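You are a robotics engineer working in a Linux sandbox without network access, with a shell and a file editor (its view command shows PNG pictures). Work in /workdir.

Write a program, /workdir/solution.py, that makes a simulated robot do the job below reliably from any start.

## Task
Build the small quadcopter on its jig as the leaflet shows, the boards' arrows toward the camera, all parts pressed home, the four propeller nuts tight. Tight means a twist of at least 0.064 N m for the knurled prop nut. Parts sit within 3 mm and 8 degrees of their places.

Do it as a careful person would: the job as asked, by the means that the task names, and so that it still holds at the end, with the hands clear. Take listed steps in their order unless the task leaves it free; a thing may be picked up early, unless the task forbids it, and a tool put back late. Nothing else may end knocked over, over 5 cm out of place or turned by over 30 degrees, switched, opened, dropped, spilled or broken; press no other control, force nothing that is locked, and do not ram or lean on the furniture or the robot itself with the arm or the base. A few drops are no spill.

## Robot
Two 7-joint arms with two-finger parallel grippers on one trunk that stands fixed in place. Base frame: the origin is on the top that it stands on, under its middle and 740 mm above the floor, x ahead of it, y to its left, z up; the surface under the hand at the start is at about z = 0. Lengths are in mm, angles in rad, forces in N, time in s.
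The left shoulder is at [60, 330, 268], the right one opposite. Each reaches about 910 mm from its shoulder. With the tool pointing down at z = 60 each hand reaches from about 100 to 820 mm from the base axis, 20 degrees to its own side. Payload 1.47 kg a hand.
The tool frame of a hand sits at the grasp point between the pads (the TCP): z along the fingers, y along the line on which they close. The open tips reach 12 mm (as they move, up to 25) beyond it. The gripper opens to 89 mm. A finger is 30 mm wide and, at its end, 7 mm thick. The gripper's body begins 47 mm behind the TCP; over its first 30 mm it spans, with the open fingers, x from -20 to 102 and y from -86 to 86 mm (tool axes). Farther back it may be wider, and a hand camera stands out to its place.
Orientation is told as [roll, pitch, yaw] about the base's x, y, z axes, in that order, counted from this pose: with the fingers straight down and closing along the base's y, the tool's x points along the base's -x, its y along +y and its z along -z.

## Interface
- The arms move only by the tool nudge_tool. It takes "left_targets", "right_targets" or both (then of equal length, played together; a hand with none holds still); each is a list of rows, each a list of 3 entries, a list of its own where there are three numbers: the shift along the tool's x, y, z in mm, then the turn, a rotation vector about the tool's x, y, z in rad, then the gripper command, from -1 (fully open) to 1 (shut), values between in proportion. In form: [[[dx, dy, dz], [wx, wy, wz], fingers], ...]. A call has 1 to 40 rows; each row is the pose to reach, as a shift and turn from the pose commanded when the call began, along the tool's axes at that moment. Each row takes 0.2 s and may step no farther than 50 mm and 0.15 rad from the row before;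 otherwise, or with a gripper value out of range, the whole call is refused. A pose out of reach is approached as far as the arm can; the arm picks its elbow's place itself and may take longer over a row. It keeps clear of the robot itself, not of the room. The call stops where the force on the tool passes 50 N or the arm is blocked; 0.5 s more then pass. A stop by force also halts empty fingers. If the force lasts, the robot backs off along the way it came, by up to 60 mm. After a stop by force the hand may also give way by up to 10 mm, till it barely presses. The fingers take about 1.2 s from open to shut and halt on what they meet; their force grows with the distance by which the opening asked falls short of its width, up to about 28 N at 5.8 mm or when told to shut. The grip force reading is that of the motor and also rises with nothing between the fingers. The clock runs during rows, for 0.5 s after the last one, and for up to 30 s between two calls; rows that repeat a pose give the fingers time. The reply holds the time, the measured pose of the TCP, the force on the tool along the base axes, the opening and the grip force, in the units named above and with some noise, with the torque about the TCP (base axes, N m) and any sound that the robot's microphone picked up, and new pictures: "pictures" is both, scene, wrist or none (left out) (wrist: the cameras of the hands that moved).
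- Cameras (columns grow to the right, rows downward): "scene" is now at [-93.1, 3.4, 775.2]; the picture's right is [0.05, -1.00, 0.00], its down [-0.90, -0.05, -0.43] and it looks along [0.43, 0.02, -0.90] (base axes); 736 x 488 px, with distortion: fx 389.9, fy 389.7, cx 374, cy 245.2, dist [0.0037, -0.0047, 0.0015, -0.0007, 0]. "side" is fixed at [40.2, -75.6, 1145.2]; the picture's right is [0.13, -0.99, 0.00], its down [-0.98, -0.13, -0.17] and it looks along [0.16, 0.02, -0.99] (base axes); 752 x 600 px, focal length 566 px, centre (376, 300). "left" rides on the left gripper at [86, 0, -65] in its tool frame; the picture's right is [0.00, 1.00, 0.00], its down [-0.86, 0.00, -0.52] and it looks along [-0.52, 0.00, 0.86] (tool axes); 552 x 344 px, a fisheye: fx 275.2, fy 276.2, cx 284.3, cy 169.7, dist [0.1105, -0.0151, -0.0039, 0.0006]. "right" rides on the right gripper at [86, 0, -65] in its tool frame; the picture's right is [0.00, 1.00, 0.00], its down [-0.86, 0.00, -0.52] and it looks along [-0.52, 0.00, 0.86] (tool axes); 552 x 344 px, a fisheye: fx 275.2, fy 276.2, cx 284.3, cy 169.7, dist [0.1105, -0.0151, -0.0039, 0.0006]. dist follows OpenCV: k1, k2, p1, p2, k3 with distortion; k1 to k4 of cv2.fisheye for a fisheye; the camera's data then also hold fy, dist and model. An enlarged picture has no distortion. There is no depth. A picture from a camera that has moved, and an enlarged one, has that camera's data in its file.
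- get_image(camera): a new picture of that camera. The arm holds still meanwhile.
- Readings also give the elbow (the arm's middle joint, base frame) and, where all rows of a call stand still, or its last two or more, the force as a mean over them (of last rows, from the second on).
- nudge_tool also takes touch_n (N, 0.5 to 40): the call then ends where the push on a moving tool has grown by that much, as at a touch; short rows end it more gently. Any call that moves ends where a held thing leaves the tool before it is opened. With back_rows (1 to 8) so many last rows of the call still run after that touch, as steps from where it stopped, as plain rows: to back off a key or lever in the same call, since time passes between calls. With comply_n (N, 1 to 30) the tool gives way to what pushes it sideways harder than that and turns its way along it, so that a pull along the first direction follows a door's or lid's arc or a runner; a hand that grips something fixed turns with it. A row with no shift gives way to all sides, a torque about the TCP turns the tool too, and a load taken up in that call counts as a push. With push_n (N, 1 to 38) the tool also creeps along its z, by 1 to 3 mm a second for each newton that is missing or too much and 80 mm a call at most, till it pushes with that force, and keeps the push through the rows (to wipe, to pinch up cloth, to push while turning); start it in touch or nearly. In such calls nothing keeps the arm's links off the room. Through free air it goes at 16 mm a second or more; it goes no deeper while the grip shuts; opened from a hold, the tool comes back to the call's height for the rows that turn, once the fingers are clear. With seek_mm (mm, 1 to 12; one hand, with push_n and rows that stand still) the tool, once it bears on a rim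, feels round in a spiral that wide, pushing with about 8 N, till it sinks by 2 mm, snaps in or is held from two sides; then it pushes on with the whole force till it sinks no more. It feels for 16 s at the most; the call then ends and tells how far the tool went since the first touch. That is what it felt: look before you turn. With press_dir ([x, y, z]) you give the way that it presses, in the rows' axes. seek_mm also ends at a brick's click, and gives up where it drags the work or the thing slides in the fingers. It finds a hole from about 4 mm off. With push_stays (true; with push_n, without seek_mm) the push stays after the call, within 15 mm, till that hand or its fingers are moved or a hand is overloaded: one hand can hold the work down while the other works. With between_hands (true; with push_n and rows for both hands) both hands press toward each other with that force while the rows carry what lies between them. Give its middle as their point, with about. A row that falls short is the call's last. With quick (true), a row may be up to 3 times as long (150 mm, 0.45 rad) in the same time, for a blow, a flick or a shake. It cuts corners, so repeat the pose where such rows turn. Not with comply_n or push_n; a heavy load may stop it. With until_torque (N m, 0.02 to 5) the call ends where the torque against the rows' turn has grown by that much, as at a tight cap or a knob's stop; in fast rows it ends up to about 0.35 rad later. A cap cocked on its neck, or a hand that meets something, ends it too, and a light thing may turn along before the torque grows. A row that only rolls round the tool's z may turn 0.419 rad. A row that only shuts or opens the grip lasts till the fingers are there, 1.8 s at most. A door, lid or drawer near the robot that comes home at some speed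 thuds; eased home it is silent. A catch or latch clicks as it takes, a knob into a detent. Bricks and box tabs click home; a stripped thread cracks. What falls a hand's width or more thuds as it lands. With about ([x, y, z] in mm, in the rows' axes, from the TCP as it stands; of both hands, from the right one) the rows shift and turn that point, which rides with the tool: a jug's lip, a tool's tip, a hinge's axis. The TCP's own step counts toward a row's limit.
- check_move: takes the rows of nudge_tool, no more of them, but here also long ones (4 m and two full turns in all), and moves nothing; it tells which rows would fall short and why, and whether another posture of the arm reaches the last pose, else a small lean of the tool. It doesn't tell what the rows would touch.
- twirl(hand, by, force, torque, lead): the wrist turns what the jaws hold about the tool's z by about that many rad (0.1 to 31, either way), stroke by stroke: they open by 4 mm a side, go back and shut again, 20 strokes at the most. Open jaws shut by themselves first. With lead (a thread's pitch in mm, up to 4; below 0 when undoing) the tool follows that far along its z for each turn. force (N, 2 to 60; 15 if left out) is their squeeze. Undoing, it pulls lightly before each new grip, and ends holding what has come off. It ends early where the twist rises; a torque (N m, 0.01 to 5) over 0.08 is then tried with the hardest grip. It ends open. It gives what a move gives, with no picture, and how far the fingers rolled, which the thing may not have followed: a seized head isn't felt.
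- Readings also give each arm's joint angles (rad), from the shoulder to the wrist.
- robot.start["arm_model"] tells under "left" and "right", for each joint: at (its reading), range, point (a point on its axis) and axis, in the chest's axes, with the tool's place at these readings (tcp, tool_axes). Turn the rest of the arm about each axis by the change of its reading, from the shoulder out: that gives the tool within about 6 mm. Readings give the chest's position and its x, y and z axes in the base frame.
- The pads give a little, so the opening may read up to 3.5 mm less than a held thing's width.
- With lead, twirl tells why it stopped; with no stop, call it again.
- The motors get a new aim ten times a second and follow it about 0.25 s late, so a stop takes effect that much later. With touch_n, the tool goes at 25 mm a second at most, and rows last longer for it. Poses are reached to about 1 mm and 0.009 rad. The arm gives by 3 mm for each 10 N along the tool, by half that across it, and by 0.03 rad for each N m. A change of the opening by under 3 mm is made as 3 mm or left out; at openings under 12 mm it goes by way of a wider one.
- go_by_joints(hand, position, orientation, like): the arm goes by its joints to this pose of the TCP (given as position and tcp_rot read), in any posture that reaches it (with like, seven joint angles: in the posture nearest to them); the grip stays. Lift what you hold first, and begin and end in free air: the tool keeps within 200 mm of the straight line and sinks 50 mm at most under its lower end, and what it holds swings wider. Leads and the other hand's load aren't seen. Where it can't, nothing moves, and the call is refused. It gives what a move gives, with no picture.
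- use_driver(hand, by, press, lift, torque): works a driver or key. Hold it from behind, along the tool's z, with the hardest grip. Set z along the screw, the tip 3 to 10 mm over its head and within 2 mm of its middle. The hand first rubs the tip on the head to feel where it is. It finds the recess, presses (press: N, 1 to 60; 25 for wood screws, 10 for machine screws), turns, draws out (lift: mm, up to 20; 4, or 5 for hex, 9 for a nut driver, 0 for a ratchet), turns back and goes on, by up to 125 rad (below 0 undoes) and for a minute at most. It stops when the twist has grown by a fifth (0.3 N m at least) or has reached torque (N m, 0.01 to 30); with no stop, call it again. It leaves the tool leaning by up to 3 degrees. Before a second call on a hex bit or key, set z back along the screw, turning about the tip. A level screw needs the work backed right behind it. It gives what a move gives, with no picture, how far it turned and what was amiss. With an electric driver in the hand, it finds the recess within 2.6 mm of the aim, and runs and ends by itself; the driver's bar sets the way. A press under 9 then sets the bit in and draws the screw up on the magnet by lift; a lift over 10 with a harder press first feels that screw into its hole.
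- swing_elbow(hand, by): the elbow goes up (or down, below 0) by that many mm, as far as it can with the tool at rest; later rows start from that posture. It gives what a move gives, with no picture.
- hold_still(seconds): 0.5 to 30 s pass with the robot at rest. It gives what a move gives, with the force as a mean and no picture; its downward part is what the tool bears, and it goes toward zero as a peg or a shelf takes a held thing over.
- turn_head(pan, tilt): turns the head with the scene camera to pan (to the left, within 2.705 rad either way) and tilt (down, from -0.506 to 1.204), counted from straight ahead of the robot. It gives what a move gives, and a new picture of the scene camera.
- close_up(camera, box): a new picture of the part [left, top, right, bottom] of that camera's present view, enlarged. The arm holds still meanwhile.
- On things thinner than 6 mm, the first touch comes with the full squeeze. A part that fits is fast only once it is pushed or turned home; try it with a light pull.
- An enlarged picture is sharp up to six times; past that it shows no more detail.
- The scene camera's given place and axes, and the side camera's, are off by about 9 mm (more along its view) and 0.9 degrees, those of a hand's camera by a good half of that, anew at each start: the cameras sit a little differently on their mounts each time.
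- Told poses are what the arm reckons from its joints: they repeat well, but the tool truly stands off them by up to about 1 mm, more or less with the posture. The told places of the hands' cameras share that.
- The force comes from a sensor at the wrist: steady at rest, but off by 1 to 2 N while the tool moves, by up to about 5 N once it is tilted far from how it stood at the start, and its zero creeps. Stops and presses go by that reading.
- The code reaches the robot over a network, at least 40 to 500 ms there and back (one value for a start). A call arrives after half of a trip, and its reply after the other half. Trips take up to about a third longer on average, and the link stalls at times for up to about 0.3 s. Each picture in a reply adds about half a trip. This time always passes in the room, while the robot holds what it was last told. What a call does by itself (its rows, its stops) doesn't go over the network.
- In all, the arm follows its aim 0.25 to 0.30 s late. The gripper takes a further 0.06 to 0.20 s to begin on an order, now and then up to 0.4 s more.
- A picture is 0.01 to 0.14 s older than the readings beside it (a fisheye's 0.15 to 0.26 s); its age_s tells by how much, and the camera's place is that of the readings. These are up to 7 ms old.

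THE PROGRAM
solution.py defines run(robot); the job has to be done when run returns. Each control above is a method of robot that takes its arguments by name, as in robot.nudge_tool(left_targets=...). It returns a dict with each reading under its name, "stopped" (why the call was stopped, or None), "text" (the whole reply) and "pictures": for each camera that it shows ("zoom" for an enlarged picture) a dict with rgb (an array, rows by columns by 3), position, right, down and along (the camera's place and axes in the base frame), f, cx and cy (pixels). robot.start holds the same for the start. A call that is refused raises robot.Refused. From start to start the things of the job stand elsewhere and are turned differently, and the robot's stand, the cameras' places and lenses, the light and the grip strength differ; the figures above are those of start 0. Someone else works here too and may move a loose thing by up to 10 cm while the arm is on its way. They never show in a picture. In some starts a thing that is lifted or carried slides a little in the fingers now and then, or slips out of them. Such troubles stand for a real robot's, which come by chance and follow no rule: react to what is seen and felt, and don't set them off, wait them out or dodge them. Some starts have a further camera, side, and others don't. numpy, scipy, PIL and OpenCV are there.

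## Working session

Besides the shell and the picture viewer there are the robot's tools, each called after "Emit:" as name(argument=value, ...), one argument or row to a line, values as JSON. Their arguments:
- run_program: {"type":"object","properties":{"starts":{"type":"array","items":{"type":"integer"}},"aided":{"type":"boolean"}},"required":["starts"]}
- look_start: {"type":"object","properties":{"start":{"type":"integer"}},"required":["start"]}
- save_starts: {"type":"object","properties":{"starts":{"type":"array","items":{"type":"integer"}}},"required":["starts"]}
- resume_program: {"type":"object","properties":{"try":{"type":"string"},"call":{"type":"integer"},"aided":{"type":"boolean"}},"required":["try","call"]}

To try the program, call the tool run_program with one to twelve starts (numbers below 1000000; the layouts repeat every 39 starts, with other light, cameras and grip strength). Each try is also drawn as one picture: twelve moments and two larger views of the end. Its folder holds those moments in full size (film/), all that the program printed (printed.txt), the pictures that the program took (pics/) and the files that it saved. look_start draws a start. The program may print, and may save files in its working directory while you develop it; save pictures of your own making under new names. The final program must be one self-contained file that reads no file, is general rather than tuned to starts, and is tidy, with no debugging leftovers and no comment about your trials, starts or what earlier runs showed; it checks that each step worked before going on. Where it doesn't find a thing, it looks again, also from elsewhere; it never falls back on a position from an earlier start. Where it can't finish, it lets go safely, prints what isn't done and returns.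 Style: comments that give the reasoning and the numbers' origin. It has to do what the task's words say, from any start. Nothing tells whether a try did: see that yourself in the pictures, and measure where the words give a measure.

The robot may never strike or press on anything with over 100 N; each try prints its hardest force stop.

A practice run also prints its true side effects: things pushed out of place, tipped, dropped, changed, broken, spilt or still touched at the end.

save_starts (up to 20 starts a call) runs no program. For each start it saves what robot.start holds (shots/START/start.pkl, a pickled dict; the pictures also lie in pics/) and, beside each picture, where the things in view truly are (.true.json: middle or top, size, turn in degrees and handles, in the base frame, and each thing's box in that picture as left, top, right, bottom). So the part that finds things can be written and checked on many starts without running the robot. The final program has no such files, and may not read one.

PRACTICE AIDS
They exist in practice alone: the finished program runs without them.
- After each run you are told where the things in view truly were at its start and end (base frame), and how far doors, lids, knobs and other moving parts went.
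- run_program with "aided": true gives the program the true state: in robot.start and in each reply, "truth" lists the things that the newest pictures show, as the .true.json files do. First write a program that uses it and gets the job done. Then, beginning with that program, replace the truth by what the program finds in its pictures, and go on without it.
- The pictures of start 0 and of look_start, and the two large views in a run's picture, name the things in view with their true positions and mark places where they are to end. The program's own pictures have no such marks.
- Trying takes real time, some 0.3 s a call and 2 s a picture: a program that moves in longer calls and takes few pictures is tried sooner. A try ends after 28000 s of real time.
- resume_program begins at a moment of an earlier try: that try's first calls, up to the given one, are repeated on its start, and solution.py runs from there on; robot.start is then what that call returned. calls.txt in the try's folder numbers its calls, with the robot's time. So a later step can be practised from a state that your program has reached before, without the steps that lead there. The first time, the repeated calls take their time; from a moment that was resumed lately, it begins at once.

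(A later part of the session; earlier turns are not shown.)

```bash
cd /workdir; cat src/30_vision.py src/40_models.py
```

```text
# ---------------------------------------------------------------------------------------------
# Measuring: a shape is laid over the edges of enlarged pictures.
# ---------------------------------------------------------------------------------------------

# The logarithms of red / green and blue / green of the table's wood under white light.
WOOD_RATIOS = np.array([0.21, -0.31])
# Middle and half width of a hue in degrees, and its least saturation. Glare pales the boards.
HUES = {"red": (0, 14, 0.42), "orange": (22, 14, 0.68), "yellow": (48, 13, 0.62), "green": (120, 38, 0.1),
        "teal": (173, 24, 0.25), "blue": (218, 25, 0.12), "purple": (278, 32, 0.1)}


def wood_colour(rgb, guess=WOOD_RATIOS, spread=0.12):
    """The softened picture, its colour ratios, and the commonest of them near the guess."""
    soft = cv2.GaussianBlur(np.asarray(rgb, np.float32), (0, 0), 1.0) + 4
    ratios = np.log(soft[..., ::2] / soft[..., 1:2])
    counts, *bins = np.histogram2d(*(ratios[::2, ::2] - guess).reshape(-1, 2).T,
                                   bins=31, range=[(-0.2, 0.2)] * 2)
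    casts = np.stack(np.meshgrid(*[(b[1:] + b[:-1]) / 2 for b in bins], indexing="ij"), -1)
    counts = (ndimage.gaussian_filter(counts, 1.5) + 1) * np.exp(-(casts ** 2).sum(2) / 2 / spread ** 2)
    return soft, ratios, guess + casts.reshape(-1, 2)[counts.argmax()]


class View:
    """An enlarged (so undistorted) picture.

    correction moves the told camera to where it is, screens are solids that block the sight,
    and wood is the table's colour as this camera usually shows it.
    """

    def __init__(self, picture, correction=np.eye(4), screens=(), wood=WOOD_RATIOS):
        told = shift(*picture["position"])
        axes = np.column_stack([picture["right"], picture["down"], picture["along"]])
        told[:3, :3] = Rotation.from_matrix(axes).as_matrix()
        self.pose = correction @ told
        self.eye = self.pose[:3, 3]
        self.f = picture["f"]
        self.centre = np.array([picture["cx"], picture["cy"]]) - 0.5
        self.rgb = np.asarray(picture["rgb"], np.float32)
        self.size = np.array(self.rgb.shape[1::-1])
        self.smooth = cv2.GaussianBlur(self.rgb, (0, 0), 0.8)
        self.screens, self.wood = list(screens), wood
        self._fields, self._tints = {}, None

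    def project(self, points):
        p = (np.asarray(points, float) - self.eye) @ self.pose[:3, :3]
        return self.centre + self.f * p[..., :2] / np.maximum(p[..., 2:], 1.0)

    def on_level(self, pixels, z):
        """The points at height z that show at these pixels."""
        flat = (np.asarray(pixels, float) - self.centre) / self.f
        rays = np.concatenate([flat, np.ones(flat.shape[:-1] + (1,))], -1) @ self.pose[:3, :3].T
        return self.eye + rays * (z - self.eye[2]) / rays[..., 2:]

    def scale(self, point):
        """Pixels for a millimetre at that point."""
        return self.f / np.linalg.norm(point - self.eye)

    def shows(self, pixels, margin=0):
        return np.all((pixels >= margin) & (pixels <= self.size - 1 - margin), axis=-1)

    def lookup(self, mask, points):
        """A mask's values at these points; False outside the picture."""
        pixels = self.project(points)
        u, v = np.moveaxis(np.clip(np.rint(pixels), 0, self.size - 1).astype(int), -1, 0)
        return mask[v, u] & self.shows(pixels)

    def covered(self, solids, margin=0.0):
        """The mask of what these solids cover, each taken as convex and widened by margin mm."""
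        mask = np.zeros(self.size[::-1], np.uint8)
        for solid in solids:
            corners = solid.corners(margin)
            if np.all((corners - self.eye) @ self.pose[:3, 2] > 5):
                hull = cv2.convexHull(np.clip(self.project(corners), -9000, 9000).astype(np.int32))
                cv2.fillConvexPoly(mask, hull, 1)
        return mask > 0

    def sample(self, pixels):
        where = np.asarray(pixels, np.float32)
        grid = where.reshape(-1, where.shape[-2] if where.ndim > 2 else 1, 2)
        colours = cv2.remap(self.smooth, grid, None, cv2.INTER_LINEAR,
                            borderMode=cv2.BORDER_REPLICATE)
        return colours.reshape(where.shape[:-1] + (3,))

    def edge_field(self, shrink):
        """The edges' directions as doubled angles (complex, length up to 1) in a shrunk picture.

        Contrast counts relative to brightness, so that an edge in shadow weighs as much.
        """
        if shrink not in self._fields:
            soft = np.log(cv2.GaussianBlur(self.rgb, (0, 0), 0.4 + 0.45 * shrink) + 20)
            soft = soft[::shrink, ::shrink]
            gx, gy = (cv2.Sobel(soft, cv2.CV_32F, a, 1 - a, scale=1 / 8) for a in (1, 0))
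            weight = 1 / ((gx * gx + gy * gy).sum(2) + 0.05 ** 2)
            self._fields[shrink] = ((gx + 1j * gy) ** 2).sum(2) * weight
        return self._fields[shrink]

    def tint(self, name):
        """The mask of a colour. The table's wood serves as the reference for light and cast."""
        if self._tints is None:
            soft, ratios, table = wood_colour(self.rgb, self.wood, 0.06)
            wood = (np.linalg.norm(ratios - table, axis=2) < 0.13).astype(np.float32)
            small = cv2.resize(np.dstack([wood * soft[..., 1], wood]), None, fx=0.125, fy=0.125,
                               interpolation=cv2.INTER_AREA)
            small = cv2.GaussianBlur(small, (0, 0), 4) + 0.02 * small.mean((0, 1)) + 1e-6
            light = cv2.resize(small[..., 0] / small[..., 1], tuple(self.size))
            balance = np.exp(np.insert(WOOD_RATIOS - table, 1, 0)).astype(np.float32)
            hue, strength, value = cv2.split(cv2.cvtColor(soft * balance, cv2.COLOR_RGB2HSV))
            self._tints = {key: (np.abs(wrap(hue - middle, 360)) < span) & (strength > least)
                           for key, (middle, span, least) in HUES.items()}
            self._tints.update(pale=(strength < 0.22) & (value > 0.95 * light), wood=wood > 0,
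                               black=value < 0.8 * light,
                               dark=((strength < 0.22) | self._tints["blue"]) & (value < 1.05 * light))
        return self._tints[name]

    def edges_of(self, shape, pose, pitch):
        """The shape's visible edge points (its own frame), their pixels and normals."""
        back = inverse(pose)
        points, tangents, seen = visible_edges(shape, carry(back, self.eye), pitch,
                                               placed(self.screens, back))
        pixels = self.project(carry(pose, points))
        run = self.project(carry(pose, points + 0.05 * tangents)) - pixels
        # An edge that points at the camera has no direction in the picture.
        seen &= np.linalg.norm(run, axis=1) > 0.015 * self.scale(pose[:3, 3])
        seen &= self.shows(pixels, 4)
        return points[seen], pixels[seen], unit(run[seen])[:, ::-1] * [1, -1]

    def nearest_edges(self, pixels, normals, reach):
        """For each pixel, how far along its normal the likeliest edge lies (nan: none)."""
        offsets = np.arange(-int(reach) - 2, int(reach) + 3)
        line = pixels[:, None] + offsets[:, None] * normals[:, None]
        aside = normals[:, None, ::-1] * [1, -1]
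        profile = sum(self.sample(line + k * aside) for k in (-2, -1, 0, 1, 2)) / 5
        slope = np.linalg.norm(profile[:, 2:] - profile[:, :-2], axis=2) / 2
        before, here, after = slope[:, :-2], slope[:, 1:-1], slope[:, 2:]
        contrast = here / (profile[:, 2:-2].mean(2) + 20)
        peak = (here > before) & (here >= after) & (contrast > 0.02)
        where = offsets[2:-2] + 0.5 * (after - before) / np.maximum(2 * here - before - after, 1e-6)
        merit = peak * contrast / (contrast + 0.05) * np.exp(-2 * (np.clip(where / reach, -3, 3)) ** 2)
        rows, best = np.arange(len(pixels)), merit.argmax(1)
        return np.where(merit[rows, best] > 0, where[rows, best], np.nan)


def search(view, shape, poses, reach, grain=0.5):
    """Slides each pose over its level by up to reach mm; gives (score, pose), the best first."""
    scale = view.scale(poses[0][:3, 3])
    shrink = max(1, int(round(scale * grain)))
    span = int(reach * scale / shrink) + 1
    field = np.pad(view.edge_field(shrink), span + 1)
    found = []
    for pose in poses:
        _, pixels, normals = view.edges_of(shape, pose, 4 * grain)
        if len(pixels) < 10:
            continue
        total = np.zeros((2 * span + 1,) * 2, np.complex64)
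        wanted = ((normals[:, 0] - 1j * normals[:, 1]) ** 2).astype(np.complex64)
        for (u, v), direction in zip(np.rint(pixels / shrink).astype(int) + 1, wanted):
            total += field[v:v + 2 * span + 1, u:u + 2 * span + 1] * direction
        v, u = np.unravel_index(total.real.argmax(), total.shape)
        middle = carry(pose, np.mean([solid.pose[:3, 3] for solid in shape], 0))
        moved = view.on_level(view.project(middle) + shrink * (np.array([u, v]) - span), middle[2])
        found.append((total.real[v, u] / len(pixels), shift(*(moved - middle)) @ pose))
    return sorted(found, key=lambda entry: -entry[0])


class Fit:
    """A measured pose. share: how much of the outline lies on edges; info: inverse covariance."""

    def __init__(self, pose, share, info):
        self.pose, self.share, self.info = pose, share, info


def refine(views, shape, pose, slack, axes=None, start=None, reaches=(1.6, 1.0, 0.6, 0.4, 0.4), pitch=1.0):
    """Fits the pose to the edges of the views.

    slack: how far it may lie from the given pose, as three shifts and three turns along axes
    (by default the base's axes at the shape's origin). start: a better first guess.
    reaches: how far, in mm, edges are looked for in each round.
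    """
    axes = shift(*pose[:3, 3]) if axes is None else axes
    local, slack = inverse(axes) @ pose, np.asarray(slack, float)
    step = np.zeros(6) if start is None else as_step(inverse(axes) @ start @ inverse(local))
    probes = np.diag([0.02] * 3 + [0.0005] * 3)
    for reach in reaches:
        info, pull, hits, total = np.zeros((6, 6)), np.zeros(6), 0, 0
        for view in views:
            pose = axes @ as_pose(step) @ local
            points, pixels, normals = view.edges_of(shape, pose, pitch)
            if not len(points):
                continue
            scale = view.scale(carry(pose, points.mean(0)))
            span = max(2.0, reach * scale)
            error = view.nearest_edges(pixels, normals, span)
            weight = np.nan_to_num(np.clip(1 - (error / span) ** 2, 0, 1) ** 2)
            hits += np.sum(np.abs(error) < max(1.0, 0.25 * scale))
            total += len(points)
            slopes = np.column_stack([
                ((view.project(carry(axes @ as_pose(step + probe) @ local, points)) - pixels)
                 * normals).sum(1) / probe.sum() for probe in probes])
            # Neighbouring points share their errors, so each counts as no better than 0.3 mm.
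            weight /= max(1.0, 0.3 * scale) ** 2
            info += slopes.T @ (slopes * weight[:, None])
            pull += slopes.T @ (np.nan_to_num(error) * weight)
        share = hits / max(total, 20)
        step = step + np.linalg.solve(info + np.diag(slack ** -2.0), pull - step / slack ** 2)
    return Fit(axes @ as_pose(step) @ local, share, info)


def best_fit(view, shape, poses, reach, slack, axes=None):
    """The fit from the first pose if it convinces; else the best from all, each slid by up to reach.

    One picture hardly tells a shift along its sight, so a fit has to earn each millimetre that
    it lies from the first pose, a sideways one more than one in height.
    """
    def worth(fit):
        x, y, z = (fit.pose - poses[0])[:3, 3]
        return fit.share - 0.04 * np.hypot(x, y) - 0.015 * abs(z)

    fits = [refine([view], shape, poses[0], slack, axes)]
    if fits[0].share < 0.75:
        starts = search(view, shape, poses[:1], reach, 0.3) + search(view, shape, poses[1:] or poses, reach, 0.3)[:4]
        fits += [refine([view], shape, start, slack, axes) for _, start in starts]
    return max(fits, key=worth)


# ---------------------------------------------------------------------------------------------
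# The kit, as measured in enlarged pictures. The frame's origin is the middle of its top face,
# x toward the camera's pocket. A part's origin is the middle of its underside, as it is mounted.
# ---------------------------------------------------------------------------------------------

MOTORS = [(60.0 * a, 66.0 * b) for a, b in CORNERS]
STACK_PINS = [(15.25 * a, 15.25 * b) for a, b in CORNERS]
STANDOFFS = (40.0, 0.0), (-40.0, 0.0)
FRAME_HEIGHT = 21.4                 # of the frame's top face above the table
PEG_HEIGHT = 15.4                   # of the propellers on their rack


def frame_shape():
    shape = [box(23.7, 23.7, 0, 7, (66, 0), 1.08, "tbsh"),              # camera pocket
             box(16.7, 22.7, 0, 7, (-60, 0), 1.08, "tbsh"),             # receiver pocket
             cylinder(13.5, 0, 13.2, (-88, 0), 8, "bs"),                # antenna socket
             cylinder(12.66, 12.2, 14, (-88, 0), 9.45, "th")]
    for at in MOTORS:
        shape += [cylinder(31, -3, 0, at, edges="t"), cylinder(23, 3, 14.3, at, edges="ts"),
                  cylinder(20, 13.3, 16, at, edges="t"), cylinder(5, 16, 32.5, at, edges="s"),
                  cylinder(3, 32, 34, at, edges="t")]
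    for at in STACK_PINS:
        shape += [cylinder(6, 0, 2.4, at, edges="t"), cylinder(3, 2.4, 31.5, at, edges="s"),
                  cylinder(1.6, 31, 33, at, edges="t")]
    for at in STANDOFFS:
        shape += [cylinder(7.5, 0, 36.2, at), cylinder(5, 36.2, 42.5, at, edges="s"),
                  cylinder(3, 42, 44, at, edges="t")]
    return shape


def jig_shape():
    """The frame's plates and the jig under them. They only serve as obstacles."""
    shape = [box(156, 168, -FRAME_HEIGHT, -13), box(24, 212, -FRAME_HEIGHT, -13),
             box(180, 29, -4, 0, (-9, 0)), box(42, 42, -4, 0)]
    shape += [box(178, 15, -4, 0).moved(turn(z=np.arctan2(y, x))) for x, y in MOTORS[:2]]
    return shape + [cylinder(31, -13, 0, at) for at in MOTORS]


def board_shape():
    shape = [box(38, 38, 3.9, 5.4, edges="t")]
    return shape + [cylinder(7.5, 0, 9, at, 3.7, "th") for at in STACK_PINS]


def guard_shape():
    """The wall flares toward its upper rim."""
    shape = [cylinder(86, 0, 26, bore=82.3, edges="b"), cylinder(88.3, 26, 30, bore=86, edges="th"),
             cylinder(82.5, 0, 0.1, bore=82.3, edges="h"), cylinder(28.6, 0, 12, bore=24.1, edges="tbh")]
    spoke = box(27, 3.75, 0, 3, (27.7, 0), edges="t")
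    return shape + [spoke.moved(turn(z=i * np.pi / 2)) for i in range(4)]


def ring_of(radius, z, count=12):
    angle = (np.arange(count) + 0.5) * 2 * np.pi / count
    return np.c_[radius * np.cos(angle), radius * np.sin(angle), np.full(count, z)]


def grid_of(xs, ys, zs):
    return np.array(list(itertools.product(xs, ys, zs)), float)


class Kind:
    """A kind of part.

    colours: names of colours, each with the points where it shows; the first is the plainest.
    rests: the poses in which it may lie, the usual one first.
    period: the turn about the vertical after which it then looks the same; 0 if it is round.
    sides: (turn about its z, width, height of the fingertips) for each way to close the fingers on it.
    press: (opening, height) of the fingertips that press it till it snaps in, if it does.
    """

    def __init__(self, name, shape, colours, period, sides, press=None, rests=(np.eye(4),)):
        self.name, self.shape, self.colours, self.rests, self.period = name, shape, colours, rests, period
        self.sides, self.press = sides, press
        self.cloud = cloud_of(shape)
        self.middle = (self.cloud.min(0) + self.cloud.max(0)) / 2
        self.radius = np.hypot(*((self.cloud - self.middle) @ rests[0][:2, :3].T).T).max()


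def all_round(ways, width, tips, first=0.0):
    return [(first + way * 2 * np.pi / ways, width, tips) for way in range(ways)]


def board(name, colour):
    """The colour shows best along the edges, between the grommets."""
    spots = np.vstack([grid_of((-17.5, 17.5), (-9, -5, 5, 9), [5.4]),
                       grid_of((-9, -5, 5, 9), (-17.5, 17.5), [5.4])])
    return Kind(name, board_shape(), {colour: spots}, np.pi / 2, all_round(4, 38, 1.2))


def propeller(colour):
    """The twisted blades have no fixed outline, so only the hub's edges are looked for."""
    shape = [cylinder(13.7, 0, 8.5, bore=5.6, edges="bs"), cylinder(12.7, 8.5, 9, bore=5.6, edges="th"),
             box(31, 12, 1, 8, (22.5, 0), edges=""), box(31, 12, 1, 8, (-22.5, 0), edges="")]
    spots = np.vstack([grid_of((-33, -27, -21, -15, 15, 21, 27, 33), [0], [4.5]), ring_of(4.7, 9, 4)])
    return Kind(colour + " propeller", shape, {colour: spots}, np.pi, all_round(2, 13.7, 1.0),
                rests=[shift(z=PEG_HEIGHT), np.eye(4)])


FRAME, JIG = frame_shape(), jig_shape()
ON_ITS_SIDE = turn(y=np.pi / 2)

BOARDS = board("speed control board", "green"), board("flight control board", "blue"), board("video board", "purple")
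PROPELLERS = ORANGE_PROPELLER, TEAL_PROPELLER = propeller("orange"), propeller("teal")
CAMERA = Kind(
    "camera",
    [box(19, 19, 0, 20.6)]
    + placed([cylinder(12, 9.5, 17.5), cylinder(10, 17, 18.5, edges="t")], shift(z=13.5) @ ON_ITS_SIDE),
    {"red": grid_of((-6, 0, 6), (-6, 0, 6), [20.6])},
    2 * np.pi, all_round(2, 19, 10.0), press=(0, 20.6))
RECEIVER = Kind(
    "receiver",
    [box(12, 18, 0, 18)],
    {"pale": grid_of([-4], (-6, 0, 6), (5, 10, 15))},
    np.pi, all_round(2, 18, 9.0), press=(0, 18), rests=[shift(z=6) @ ON_ITS_SIDE, np.eye(4)])
ANTENNA = Kind(
    "antenna",
    [cylinder(6.5, 0.5, 14.6, edges="bs"), cylinder(12, 15.2, 26.8), cylinder(4, 26.8, 51, edges="s"),
     cylinder(16.6, 53.1, 63.3), cylinder(10.6, 50.5, 66, edges="t")],
    {"green": grid_of([-7], (-4, 0, 4), (55, 58, 61)), "black": grid_of([-3], (-2.5, 2.5), (19, 23))},
    2 * np.pi, all_round(24, 16.6, 50.0), press=(0, 66),
    rests=[shift(z=z) @ turn(y=np.radians(angle)) for z, angle in ((4.6, 86), (3.4, 75), (13, 94), (13, 86))])
GUARD = Kind(
    "guard",
    guard_shape(),
    {"dark": np.vstack([ring_of(43.5, 30), ring_of(13.2, 12, 8)])},
    np.pi / 2, all_round(24, 28.6, 4.0), press=(0, 3))         # the fingers shut on its hub, over the spokes
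NUT = Kind(
    "nut",
    [cylinder(16.3, 3, 14, bore=5.6, edges="tbsh"), cylinder(10, 0, 14, bore=5.6, edges="h")],
    {"pale": ring_of(5.5, 14, 8)},
    0, all_round(24, 16.3, 3.0))
DECK = Kind(
    "deck",
    [box(98.2, 36, 0, 3.5), box(66, 36, 3.5, 14, wall=1.55, edges="tbsh")]
    + [cylinder(8, 0, 3.5, at, 5.9, "h") for at in STANDOFFS],
    {"yellow": np.vstack([grid_of((-27, -9, 9, 27), (-17, 17), [13.5]), grid_of((-32, 32), (-8, 8), [13.5])])},
    np.pi, all_round(2, 36, 1.5) + all_round(2, 66, 5.0, np.pi / 2),
    press=(27, 14))                                             # one fingertip on each wall of its pocket
BATTERY = Kind(
    "battery",
    [box(60, 30, 0, 22.9, edges="bs"), box(58.7, 30, 22, 23, edges="t"), box(48.9, 29.9, 22, 23, edges="t")],
    {"pale": grid_of((-20, -10, 0, 10, 20), (-10, 10), [23]), "dark": grid_of((-27, 27), (-9, 0, 9), [23])},
    np.pi, all_round(2, 30, 13.0) + all_round(2, 60, 13.0, np.pi / 2), press=(0, 23))
KINDS = (*BOARDS, *PROPELLERS, CAMERA, RECEIVER, ANTENNA, GUARD, NUT, DECK, BATTERY)

LEAFLET = placed([box(414, 295, -3, 0, (0, 147.5), edges="t")], turn(z=np.pi / 2) @ turn(x=np.pi / 3))


class Seat:
    """Where a part belongs on the frame.

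    guide: the height of the pins, shaft or pocket that lead it there.
    ways: into how many equal turns about its z it fits there alike, counted from angle.
    push: the force with which it is led down in the fingers.
    let_go: how far above its place it may be when they open.
    rest: how far above its place it then stands. A catch holds it 1.4 mm up till it is pressed.
    aside: how far along the frame from its middle it is pressed.
    """

    def __init__(self, kind, at, height, guide, ways, angle=0.0, push=14, let_go=3.0, rest=0.0, aside=0.0):
        self.kind, self.entry, self.push, self.let_go, self.aside = kind, guide - height, push, let_go, aside
        self.rest = 1.4 if kind.press else rest
        self.poses = [shift(*at, height) @ turn(z=angle + i * 2 * np.pi / ways) for i in range(ways)]
        self.name = f"{kind.name} at x {at[0]:.0f}, y {at[1]:.0f} of the frame"


# The leaflet's steps in their order. It shows the guards' spokes along the diagonals, the blades
# across the frame, and teal propellers front left and rear right.
SEATS = [
    *(Seat(kind, (0, 0), 2.4 + 9 * i, 33, 1) for i, kind in enumerate(BOARDS)),
    # Over the receiver's middle the shut fingers would graze the rear standoff.
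    Seat(RECEIVER, (-60, 0), 0, 7, 2, aside=-4),
    Seat(CAMERA, (66, 0), 0, 7, 1),
    # The antenna hangs in slanted fingers, where a harder push would swing it.
    Seat(ANTENNA, (-88, 0), 0, 14, 24, push=8),
    # A guard that is pushed over its motor's edge cocks and wedges; let go there, it slides down.
    *(Seat(GUARD, at, 0, 16, 4, np.pi / 4, push=4, let_go=16.5) for at in MOTORS),
    *(Seat(TEAL_PROPELLER if x * y > 0 else ORANGE_PROPELLER, (x, y), 16, 34, 2, np.pi / 2) for x, y in MOTORS),
    # A nut drops onto its thread six turns above its place.
    *(Seat(NUT, at, 25, 34, 24, push=10, let_go=8.2, rest=4.8) for at in MOTORS),
    Seat(DECK, (0, 0), 36.2, 44, 2),
    Seat(BATTERY, (0, 0), 39.7, 50.2, 2),
]


class Part:
    """One part, at a pose; merit tells how well it matched there."""

    def __init__(self, kind, pose, merit=1.0):
        self.kind, self.pose, self.merit = kind, pose, merit
        self.measured = False               # whether the pose comes from close views

    def centre(self):
        return carry(self.pose, self.kind.middle)

    def shape(self):
        return placed(self.kind.shape, self.pose)

    def cloud(self):
        return carry(self.pose, self.kind.cloud)
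```

```bash
cd /workdir; cat src/45_finding.py src/50_arm.py
```

```text
# ---------------------------------------------------------------------------------------------
# Finding things: colour tells where to look, the edges tell whether it is there.
# ---------------------------------------------------------------------------------------------

def blobs(view, tint, size, level, most=14):
    """Where patches of a colour, about size mm across, lie at that height; the clearest first."""
    sigma = size / 3 * view.scale(view.on_level(view.size / 2, level))
    shrink = max(1, int(sigma / 2))
    mask = cv2.blur(view.tint(tint).astype(np.float32), (shrink, shrink))[::shrink, ::shrink]
    inner, outer = (cv2.GaussianBlur(mask, (0, 0), k * sigma / shrink) for k in (1, 2))
    standing_out = inner - outer
    peaks = np.argwhere((standing_out == ndimage.maximum_filter(standing_out, 7)) & (standing_out > 0.03))
    peaks = peaks[np.argsort(-standing_out[tuple(peaks.T)])][:most]
    return view.on_level(shrink * peaks[:, ::-1], level)


def colour_share(view, kind, pose):
    """How fully a part at this pose shows its colours; three of four spots count as all."""
    return np.prod([min(1.0, 1.3 * view.lookup(view.tint(colour), carry(pose, spots)).mean())
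                    for colour, spots in kind.colours.items()])


def headings(kind, step):
    """Turns that move a part's rim by step mm, over one period."""
    count = max(1, int(kind.period * kind.radius / step))
    return np.arange(count) * kind.period / count


def match(view, kind, poses, reach, grain):
    """The best of these poses, slid by up to reach mm, with its merit from edges and colour."""
    found = [(score * (0.25 + 0.75 * colour_share(view, kind, pose)), pose)
             for score, pose in search(view, kind.shape, poses, reach, grain)]
    return max(found, key=lambda entry: entry[0], default=(0.0, poses[0]))


def swivelled(kind, pose, angles):
    """The pose turned about the vertical through the part's middle."""
    middle = shift(*carry(pose, kind.middle))
    return [middle @ turn(z=angle) @ inverse(middle) @ pose for angle in angles]


def locate(view, kind, poses, reach):
    """(merit, pose) of a part that lies within reach of one of these poses, in two rounds."""
    pose = match(view, kind, poses, reach, 0.6)[1]
    angles = np.arange(-4, 5) * 0.5 / kind.radius if kind.period else [0]
    return match(view, kind, swivelled(kind, pose, angles), 2.0, 0.3)


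def sightings(view, kind, wanted):
    """Parts of a kind that a view may show, at the places that wanted lets pass."""
    grain = max(0.7, 1.0 / view.scale(view.on_level(view.size / 2, 0)))
    (colour, marks), found = next(iter(kind.colours.items())), []
    for rest in kind.rests:
        spots = carry(rest, marks)
        middle, size = spots.mean(0), np.sort(np.ptp(spots[:, :2], axis=0)).mean() + 6
        places = blobs(view, colour, size, middle[2])
        for place in places[wanted(places)]:
            poses = [shift(*place) @ turn(z=angle) @ shift(*-middle) @ rest for angle in headings(kind, 4.0)]
            merit, pose = match(view, kind, poses, 3 + 0.3 * size, grain)
            # The first rest is the usual one; another has to fit clearly better.
            found.append(Part(kind, pose, merit if rest is kind.rests[0] else 0.9 * merit))
    return found


def find_frame(view):
    """(merit, pose) of the frame. Two of its red motor caps, side by side, propose a pose.

    From afar its two ends look alike, so the pose is given with x toward the robot.
    """
    best = 0.0, None
    caps = blobs(view, "red", 22, FRAME_HEIGHT + 16)
    for (first, second), i in itertools.product(itertools.permutations(caps, 2), range(4)):
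        a, b = np.array(MOTORS[i - 1]), np.array(MOTORS[i])
        if abs(np.linalg.norm(second - first) - np.linalg.norm(b - a)) > 6:
            continue
        angle = np.arctan2(*(second - first)[1::-1]) - np.arctan2(*(b - a)[::-1])
        pose = shift(*(first + second) / 2) @ turn(z=angle) @ shift(*-(a + b) / 2, -16)
        if view.lookup(view.tint("red"), carry(pose, np.c_[MOTORS, np.full(4, 16)])).sum() >= 3:
            best = max([best] + search(view, FRAME, [pose], 5, 1.0), key=lambda entry: entry[0])
    merit, pose = best
    return merit, (pose if pose is None or pose[0, 0] < 0 else pose @ turn(z=np.pi))


def home_in(view, shape, pose, reach, depth):
    """(score, pose) of the frame in the view of a camera whose own place is not known yet.

    It may show up to reach mm aside, and depth mm nearer or farther than the camera is told.
    """
    sight = unit(pose[:3, 3] - view.eye)
    for share, (farther, angle) in itertools.product((1, 0.5, 0.2), ((depth, 0), (0, 0.08))):
        poses = [shift(*sight * farther * step) @ pose @ turn(z=angle * step) for step in np.linspace(-share, share, 9)]
        score, pose = (search(view, shape, poses, reach * share ** 2 + 3, 0.5 + 0.5 * share) or [(0.0, pose)])[0]
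    return score, pose


def find_leaflet(view, frame):
    """The leaflet's pose. It stands about 200 mm behind the frame and faces it."""
    poses = [frame @ shift(-200, 0, -FRAME_HEIGHT) @ turn(z=angle) for angle in np.radians(np.arange(-20, 21))]
    found = search(view, LEAFLET, poses, 100, 2.0 * max(1.0, 0.5 / view.scale(poses[0][:3, 3])))
    return found[0][1] if found and found[0][0] > 0.3 else poses[20]


def arrow_turn(view, pose):
    """(clearness, turn) that brings a board's x along its white arrow.

    The arrow spans from (8, +-6) to (17, 0). Each row and column of the pattern sums to
    nothing, so only slanted edges score, and chips and glare do not.
    """
    spots = grid_of(np.arange(8.5, 17.1, 0.5), np.arange(-6, 6.1, 0.5), [5.8])
    pattern = 1.0 * (np.abs(spots[:, 1]) < (17 - spots[:, 0]) * 6 / 9).reshape(18, -1)
    pattern -= pattern.mean(0)
    pattern -= pattern.mean(1)[:, None]
    colours = np.array([view.sample(view.project(carry(pose @ turn(z=i * np.pi / 2), spots))) for i in range(4)])
    light = np.log(colours.min(2) + 10)
    light = np.maximum(light, np.median(light))                # dark chips count as plain board
    scores = light @ pattern.ravel() / np.sum(pattern ** 2)
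    return scores.max() - max(0.0, np.sort(scores)[-2]), turn(z=scores.argmax() * np.pi / 2)


def led_turn(view, pose):
    """(clearness, pose) of a lying receiver, turned so that its z leaves the face with the LED."""
    middle = shift(*RECEIVER.middle)
    best = 0.0, pose
    for i in range(4):
        turned = pose @ middle @ turn(x=i * np.pi / 2) @ inverse(middle)
        if unit(view.eye - turned[:3, 3]) @ turned[:3, 2] > 0.2:
            colours = view.sample(view.project(carry(turned, grid_of(range(-4, 5), range(-7, 8), [18.3]))))
            green = np.log((colours[:, 1] + 5) / (colours[:, ::2].mean(1) + 5))
            best = max(best, (np.sort(green)[-5] - np.median(green), turned), key=lambda entry: entry[0])
    return best


def along_blades(view, kind, pose):
    """A propeller's pose, turned to where its colour lies round the hub."""
    angles = np.radians(np.arange(-30, 31))
    radii = np.r_[-34:-11, 12:35]
    points = np.stack([np.outer(np.cos(angles), radii), np.outer(np.sin(angles), radii),
                       np.full((len(angles), len(radii)), 4.5)], -1)
    weight = view.lookup(view.tint(*kind.colours), carry(pose, points)).sum(1)
    return pose @ turn(z=weight @ angles / max(1, weight.sum()))


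def overlap(first, second):
    """Whether two sightings claim the same spot. The antenna alone may lie on another part."""
    apart = np.linalg.norm(first.centre() - second.centre())
    if apart > first.kind.radius + second.kind.radius or (first.kind is ANTENNA) != (second.kind is ANTENNA):
        return False
    if first.kind is second.kind and apart < 0.7 * first.kind.radius:
        return True
    for one, other in ((first, second), (second, first)):
        footprint = cv2.convexHull(other.cloud()[:, :2].astype(np.float32))
        if cv2.pointPolygonTest(footprint, tuple(one.centre()[:2]), True) > -4:
            return True
    return False


def measure(part, views):
    """Refines a loose part's pose from close views. Tells whether it is known well enough now."""
    kind, view = part.kind, views[-1]
    if kind is ANTENNA:
        # It may lie with an end on something; two views tell its height and slope.
        head = kind.colours["green"].mean(0)
        level = shift(*carry(part.pose, head)) @ turn(z=np.arctan2(part.pose[1, 2], part.pose[0, 2]))
        fits = []
        for rest in kind.rests:
            start = level @ shift(*-carry(rest, head)[:2], -level[2, 3]) @ rest
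            pose = locate(view, kind, swivelled(kind, start, np.arange(-3, 4) * 0.07), 10)[1]
            fits.append(refine(views, kind.shape, pose, (0.5, 3, 3, 0.05, 0.08, 0.001) * np.array([6, 1, 1, 1, 1, 1]),
                               pose @ shift(z=33), reaches=(3, 2, 1.5, 1, 0.6, 0.4)))
        fit = max(fits, key=lambda fit: fit.share)
        part.pose = fit.pose
        return len(views) > 1 and fit.share > 0.5
    pose = locate(view, kind, swivelled(kind, part.pose, np.arange(-2, 3) * 2.5 / kind.radius), 4)[1]
    fit = refine([view], kind.shape, pose, (2, 2, 0.3, 0.003, 0.003, 0.05 if kind.period else 0.001))
    part.pose = fit.pose
    if fit.share < 0.55:
        return False
    if kind in PROPELLERS:
        part.pose = along_blades(view, kind, along_blades(view, kind, part.pose))
    if kind in BOARDS:
        clearness, quarter = arrow_turn(view, part.pose)
        part.pose = part.pose @ quarter
        return clearness > 0.15
    if kind is RECEIVER:
        clearness, part.pose = led_turn(view, part.pose)
        return clearness > 0.1
    return True


def hand_eye(shots, shape, frame):
    """The hand camera's error and the frame's pose that agree best with (tool pose, picture) shots, or None."""
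    def mount(error):
        return HAND_CAMERA @ as_pose(error) @ inverse(HAND_CAMERA)

    def mismatch(unknowns):
        pose = as_pose([*unknowns[6:9], 0, 0, unknowns[9]])
        # The camera is told to within about 8 mm and 0.01 rad; the table is the base's level.
        terms = [unknowns[:6] / [8, 8, 8, 0.01, 0.01, 0.01], [(unknowns[8] - FRAME_HEIGHT) / 0.2]]
        for tool, in_camera, weights in sights:
            seen = tool @ mount(unknowns[:6]) @ in_camera
            terms.append(weights @ np.r_[(seen - pose)[:3, 3], as_step(seen @ inverse(pose))[3:]])
        return np.concatenate(terms)

    unknowns = np.r_[np.zeros(6), frame[:2, 3], FRAME_HEIGHT, heading(frame)]
    for attempt in range(4):
        frame, sights = as_pose([*unknowns[6:9], 0, 0, unknowns[9]]), []
        for tool, picture in shots:
            camera = tool @ mount(unknowns[:6])
            view = View(picture, camera @ inverse(tool))
            start = frame if attempt else home_in(view, shape, frame, 60, 30)[1]
            fit = refine([view], shape, start, (4, 4, 4, 0.02, 0.02, 0.03), reaches=(2, 1.5, 1, 0.7, 0.5, 0.5))
            if fit.share > 0.45:
                # The arm's own pose is good to about 0.4 mm and 0.002 rad.
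                spread = np.linalg.inv(fit.info + 1e-6 * np.eye(6)) + np.diag([0.4] * 3 + [0.002] * 3) ** 2
                sights.append((tool, inverse(camera) @ fit.pose, np.linalg.inv(np.linalg.cholesky(spread))))
        unknowns = least_squares(mismatch, unknowns, loss="soft_l1", f_scale=2.0).x
    if len(sights) < 3:
        return None
    frame, error = as_pose([*unknowns[6:9], 0, 0, unknowns[9]]), mount(unknowns[:6])
    # These close views also tell the frame's front from its rear.
    views = [View(picture, tool @ error @ inverse(tool)) for tool, picture in shots]
    return error, max(frame, frame @ turn(z=np.pi),
                      key=lambda pose: sum(search(view, shape, [pose], 1)[0][0] for view in views))


# ---------------------------------------------------------------------------------------------
# The arms.
# ---------------------------------------------------------------------------------------------

FULL_OPENING = 89.0
FINGER_HALF_WIDTH = 16.0
HAND_CAMERA = shift(86, 0, -65)                     # its place in the tool frame
HAND_CAMERA_AXIS = np.array([-0.517, 0.0, 0.856])


class Trouble(Exception):
    """A step did not go as planned and has to be tried anew."""


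class Hopeless(Exception):
    """A step cannot be done."""


def tip_reach(opening):
    """How far the tips reach beyond the TCP; measured by touching the table."""
    return np.interp(opening, [0, 16, 28, 40, 55, 70, 89], [24.3, 25.2, 25.1, 24.2, 22.4, 18.7, 12.2])


def finger_shape(opening, closed=None):
    """The fingers with their links, and the room they pass in closing; measured in pictures."""
    closed = opening if closed is None else closed
    tip, shape = tip_reach(closed), []
    for side in (1, -1):
        for width, thickness, back, front in ((32, 7, 41, 0), (20, 13.7, 48, 10.5)):
            inner, outer = closed / 2, opening / 2 + thickness
            shape.append(box(width, outer - inner, tip - back, tip - front, (0, side * (inner + outer) / 2)))
        shape.append(rod((0, side * (opening / 2 + 10), tip - 51), (0, side * (opening / 2 + 43), tip - 70), 14))
    return shape


@functools.lru_cache(None)
def hand_model(opening, closed):
    """The hand up to the wrist, as solids and as points."""
    fingers = finger_shape(opening, closed)
    body = [box(55, 104, -100, -47, (3.5, 0)), box(76, 104, -155, -100), box(26, 60, -121, -82, (-46, 0)),
            box(76, 34, -100, -64, (69, 0)), cylinder(96, -290, -155)]
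    return fingers + body, np.vstack([cloud_of(fingers, 5), cloud_of(body, 16)])


class Kinematics:
    """The arm model that the robot tells, used to choose postures."""

    def __init__(self, model, chest):
        self.at, self.limits = np.array(model["at"]), np.array(model["range"])
        self.points = np.array(model["point"]) + chest
        self.axes = unit(np.array(model["axis"]))
        self.tool = shift(*(np.array(model["tcp"]) + chest))
        self.tool[:3, :3] = Rotation.from_matrix(np.array(model["tool_axes"]).T).as_matrix()
        self.base = self.points[0] * [1, 1, 0]

    def forward(self, q):
        """The tool's pose, and a point on each joint's axis with that axis."""
        chain, points, axes = np.eye(4), [], []
        for point, axis, angle in zip(self.points, self.axes, q - self.at):
            points.append(chain[:3, :3] @ point + chain[:3, 3])
            axes.append(chain[:3, :3] @ axis)
            joint = turn(*(axis * angle))
            joint[:3, 3] = point - joint[:3, :3] @ point
            chain = chain @ joint
        return chain @ self.tool, np.array(points), np.array(axes)

    def _solve(self, pose, swivel):
        """Joint angles for a pose with the elbow up and the third joint at swivel, or None."""
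        x, y, _ = pose[:3, 3] - 200 * pose[:3, 2] - self.base
        q = np.array([np.arctan2(y, x) * self.axes[0, 2] - swivel, 0.2, swivel, 2.1, 0, 1.0, 0])
        q[6] = as_step(inverse(self.forward(q)[0]) @ pose)[5] * np.sign(self.axes[6] @ self.tool[:3, 2])
        free = [0, 1, 3, 4, 5, 6]
        for _ in range(30):
            now, points, axes = self.forward(q)
            error = np.r_[(pose - now)[:3, 3] / 300, cv2.Rodrigues(pose[:3, :3] @ now[:3, :3].T)[0].ravel()]
            if np.abs(error).max() < 2e-3:
                q[[0, 4, 6]] = wrap(q[[0, 4, 6]])
                return q
            slopes = np.vstack([np.cross(axes, now[:3, 3] - points).T / 300, axes.T])[:, free]
            step = slopes.T @ np.linalg.solve(slopes @ slopes.T + 1e-4 * np.eye(6), error)
            q[free] += step / max(1.0, np.abs(step).max() / 0.4)
        return None

    def posture(self, pose):
        """Joint angles for a pose, off the joints' ends and with a bent elbow, or None.

        Near the base the elbow folds fully; swinging it aside gains some room there.
        """
        spare = np.array([0.1, 0.1, 0.1, 0.01, 0.1, 0.1, 0.2])
        for swivel in (0.0, 0.4, -0.4, 0.8, -0.8):
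            q = self._solve(pose, swivel)
            if q is None or q[3] < 0.75 or abs(q[6]) > self.limits[6, 1] - spare[6]:
                return None
            if np.all(q > self.limits[:, 0] + spare) and np.all(q < self.limits[:, 1] - spare):
                return q
        return None


class Arm:
    """One arm with its gripper and hand camera."""

    def __init__(self, robot, side):
        self.robot, self.side = robot, side
        self.kin = Kinematics(robot.start["arm_model"][side], np.array(robot.start["chest position"]))
        self.lens = robot.start["pictures"][side]
        self.mount = np.eye(4)              # error of the told camera, in the tool frame
        self.frame = None                   # the frame's pose as this arm measures it
        self.wood = WOOD_RATIOS
        self.allowed = {}                   # the robot's answers about poses near its body
        self.note(robot.start)
        self.aim = self.pose                # the commanded pose, which rows count from
        self.opening = self.width           # the commanded opening

    def note(self, reply):
        self.reply = reply
        self.pose = shift(*reply[self.side + "_position"])
        self.pose[:3, :3] = Rotation.from_euler("xyz", reply[self.side + "_tcp_rot"]).as_matrix()
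        self.pose = self.pose @ FINGERS_DOWN
        self.q = np.array(reply[self.side + "_joint angles"])
        self.width = reply[self.side + "_grip_width"]
        self.squeeze = reply[self.side + "_gripper_force"]
        self.force = np.array(reply[self.side + "_ft_force"])
        self.twist = reply[self.side + "_wrist_torque"][2]
        return reply

    def _rows(self, steps):
        grip = float(np.clip(1 - 2 * self.opening / FULL_OPENING, -1, 1))
        return {self.side + "_targets": [[step[:3].tolist(), step[3:].tolist(), grip] for step in steps]}

    def _line(self, poses, pace):
        """Rows along straight lines through the poses, at most pace mm and 0.14 rad apart."""
        steps, last, back = [], self.aim, inverse(self.aim)
        for pose in poses:
            step = as_step(inverse(last) @ pose)
            count = int(max(1, np.ceil(np.linalg.norm(step[:3]) / pace), np.ceil(np.linalg.norm(step[3:]) / 0.14)))
            count = min(count, 40 // len(poses))
            steps += [as_step(back @ last @ as_pose(step * i / count)) for i in range(1, count + 1)]
            last = pose
        return self._rows(steps)

    def can_glide(self, pose):
        return "fall short" not in self.robot.check_move(**self._line([pose], 1000))["text"]

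    def is_allowed(self, pose):
        """Whether the robot's own check finds any posture for the pose."""
        key = tuple(np.rint(pose[:3] * [20, 20, 20, 0.3]).ravel())
        if key not in self.allowed:
            text = self.robot.check_move(**self._rows([as_step(inverse(self.aim) @ pose)]))["text"]
            self.allowed[key] = "no clear posture" not in text
        return self.allowed[key]

    def _arrived(self, pose):
        """Tells whether a move reached the pose, and works out what is commanded now.

        A stop leaves that on the move's line. An arm that presses stands off it, by up to 0.7 mm
        for each newton; one that is off without pressing has fallen short and stays where it is.
        """
        line, way = (pose - self.aim)[:3, 3], (self.pose - self.aim)[:3, 3]
        if self.reply["stopped"]:
            pose = self.aim @ as_pose(as_step(inverse(self.aim) @ pose) * (way @ line) / max(line @ line, 1.0))
        off = as_step(inverse(pose) @ self.pose)
        give = 0.0 if self.reply["stopped"] else np.linalg.norm(self.force)
        near = np.linalg.norm(off[:3]) < 3 + 0.8 * give and np.linalg.norm(off[3:]) < 0.03 + 0.003 * give
        self.aim = pose if near else self.pose
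        return near and not self.reply["stopped"]

    def glide(self, *poses, opening=None, pace=45.0, **options):
        """Moves in straight lines. Tells whether the last pose was reached."""
        if opening is not None:
            self.opening = opening
        self.note(self.robot.nudge_tool(**self._line(poses, pace), **options))
        return self._arrived(poses[-1])

    def roll(self, angle, opening, **options):
        """Sets the opening, then rolls about the tool's z in the longest rows allowed for that."""
        self.opening = opening
        angles = np.linspace(0, angle, int(abs(angle) / 0.41) + 2)
        self.note(self.robot.nudge_tool(**self._rows([np.r_[np.zeros(5), wrap(a)] for a in angles]), **options))
        return self._arrived(self.aim @ turn(z=angle))

    def set_opening(self, opening):
        self.glide(self.aim, opening=opening)
        return self.width

    def lowest(self):
        """The height of the fingers' lowest corner."""
        return carry(self.aim, hand_model(round(self.opening), round(self.opening))[1])[:, 2].min()

    def heard_snap(self):
        return "heard: snap" in self.reply["text"]

    def twirl(self, **options):
        """Turns what is between the fingers. Tells whether its twist ended that."""
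        self.note(self.robot.twirl(hand=self.side, **options))
        self.aim, self.opening = self.pose, self.width
        return "twist" in (self.reply["stopped"] or "")

    def swing(self, pose, q):
        """Goes by the joints into posture q. Tells whether it got there."""
        angles = Rotation.from_matrix((pose @ FINGERS_DOWN)[:3, :3]).as_euler("xyz")
        try:
            self.note(self.robot.go_by_joints(hand=self.side, position=pose[:3, 3].tolist(),
                                              orientation=angles.tolist(), like=q.tolist()))
        except self.robot.Refused:
            return False
        return self._arrived(pose)

    def photo(self, point, radius):
        """An enlarged picture from the hand camera of what lies within radius of a point."""
        lens = self.lens
        ray = carry(inverse(self.pose @ self.mount @ HAND_CAMERA), point)
        ray = np.array([ray[1], ray @ np.cross(HAND_CAMERA_AXIS, [0, 1, 0]), ray @ HAND_CAMERA_AXIS])
        angle = np.arctan2(np.hypot(*ray[:2]), ray[2])
        bent = angle * (1 + sum(k * angle ** (2 * i + 2) for i, k in enumerate(lens["dist"])))
        middle = np.array([lens["cx"], lens["cy"]]) + lens["f"] * bent * unit(ray[:2])
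        size = np.array(lens["rgb"].shape[1::-1])
        half = np.clip(lens["f"] * np.arctan(radius / np.linalg.norm(ray)), 26, size[1] / 2 - 1)
        middle = np.clip(middle, half, size - half)
        reply = self.robot.close_up(camera=self.side, box=np.r_[middle - half, middle + half].tolist())
        return reply["pictures"]["zoom"]

    def view(self, point, radius):
        """The same as a View, with the camera's error taken out and the fingers as screens."""
        return View(self.photo(point, radius), self.pose @ self.mount @ inverse(self.pose),
                    placed(finger_shape(self.width + 1), self.pose), self.wood)
```

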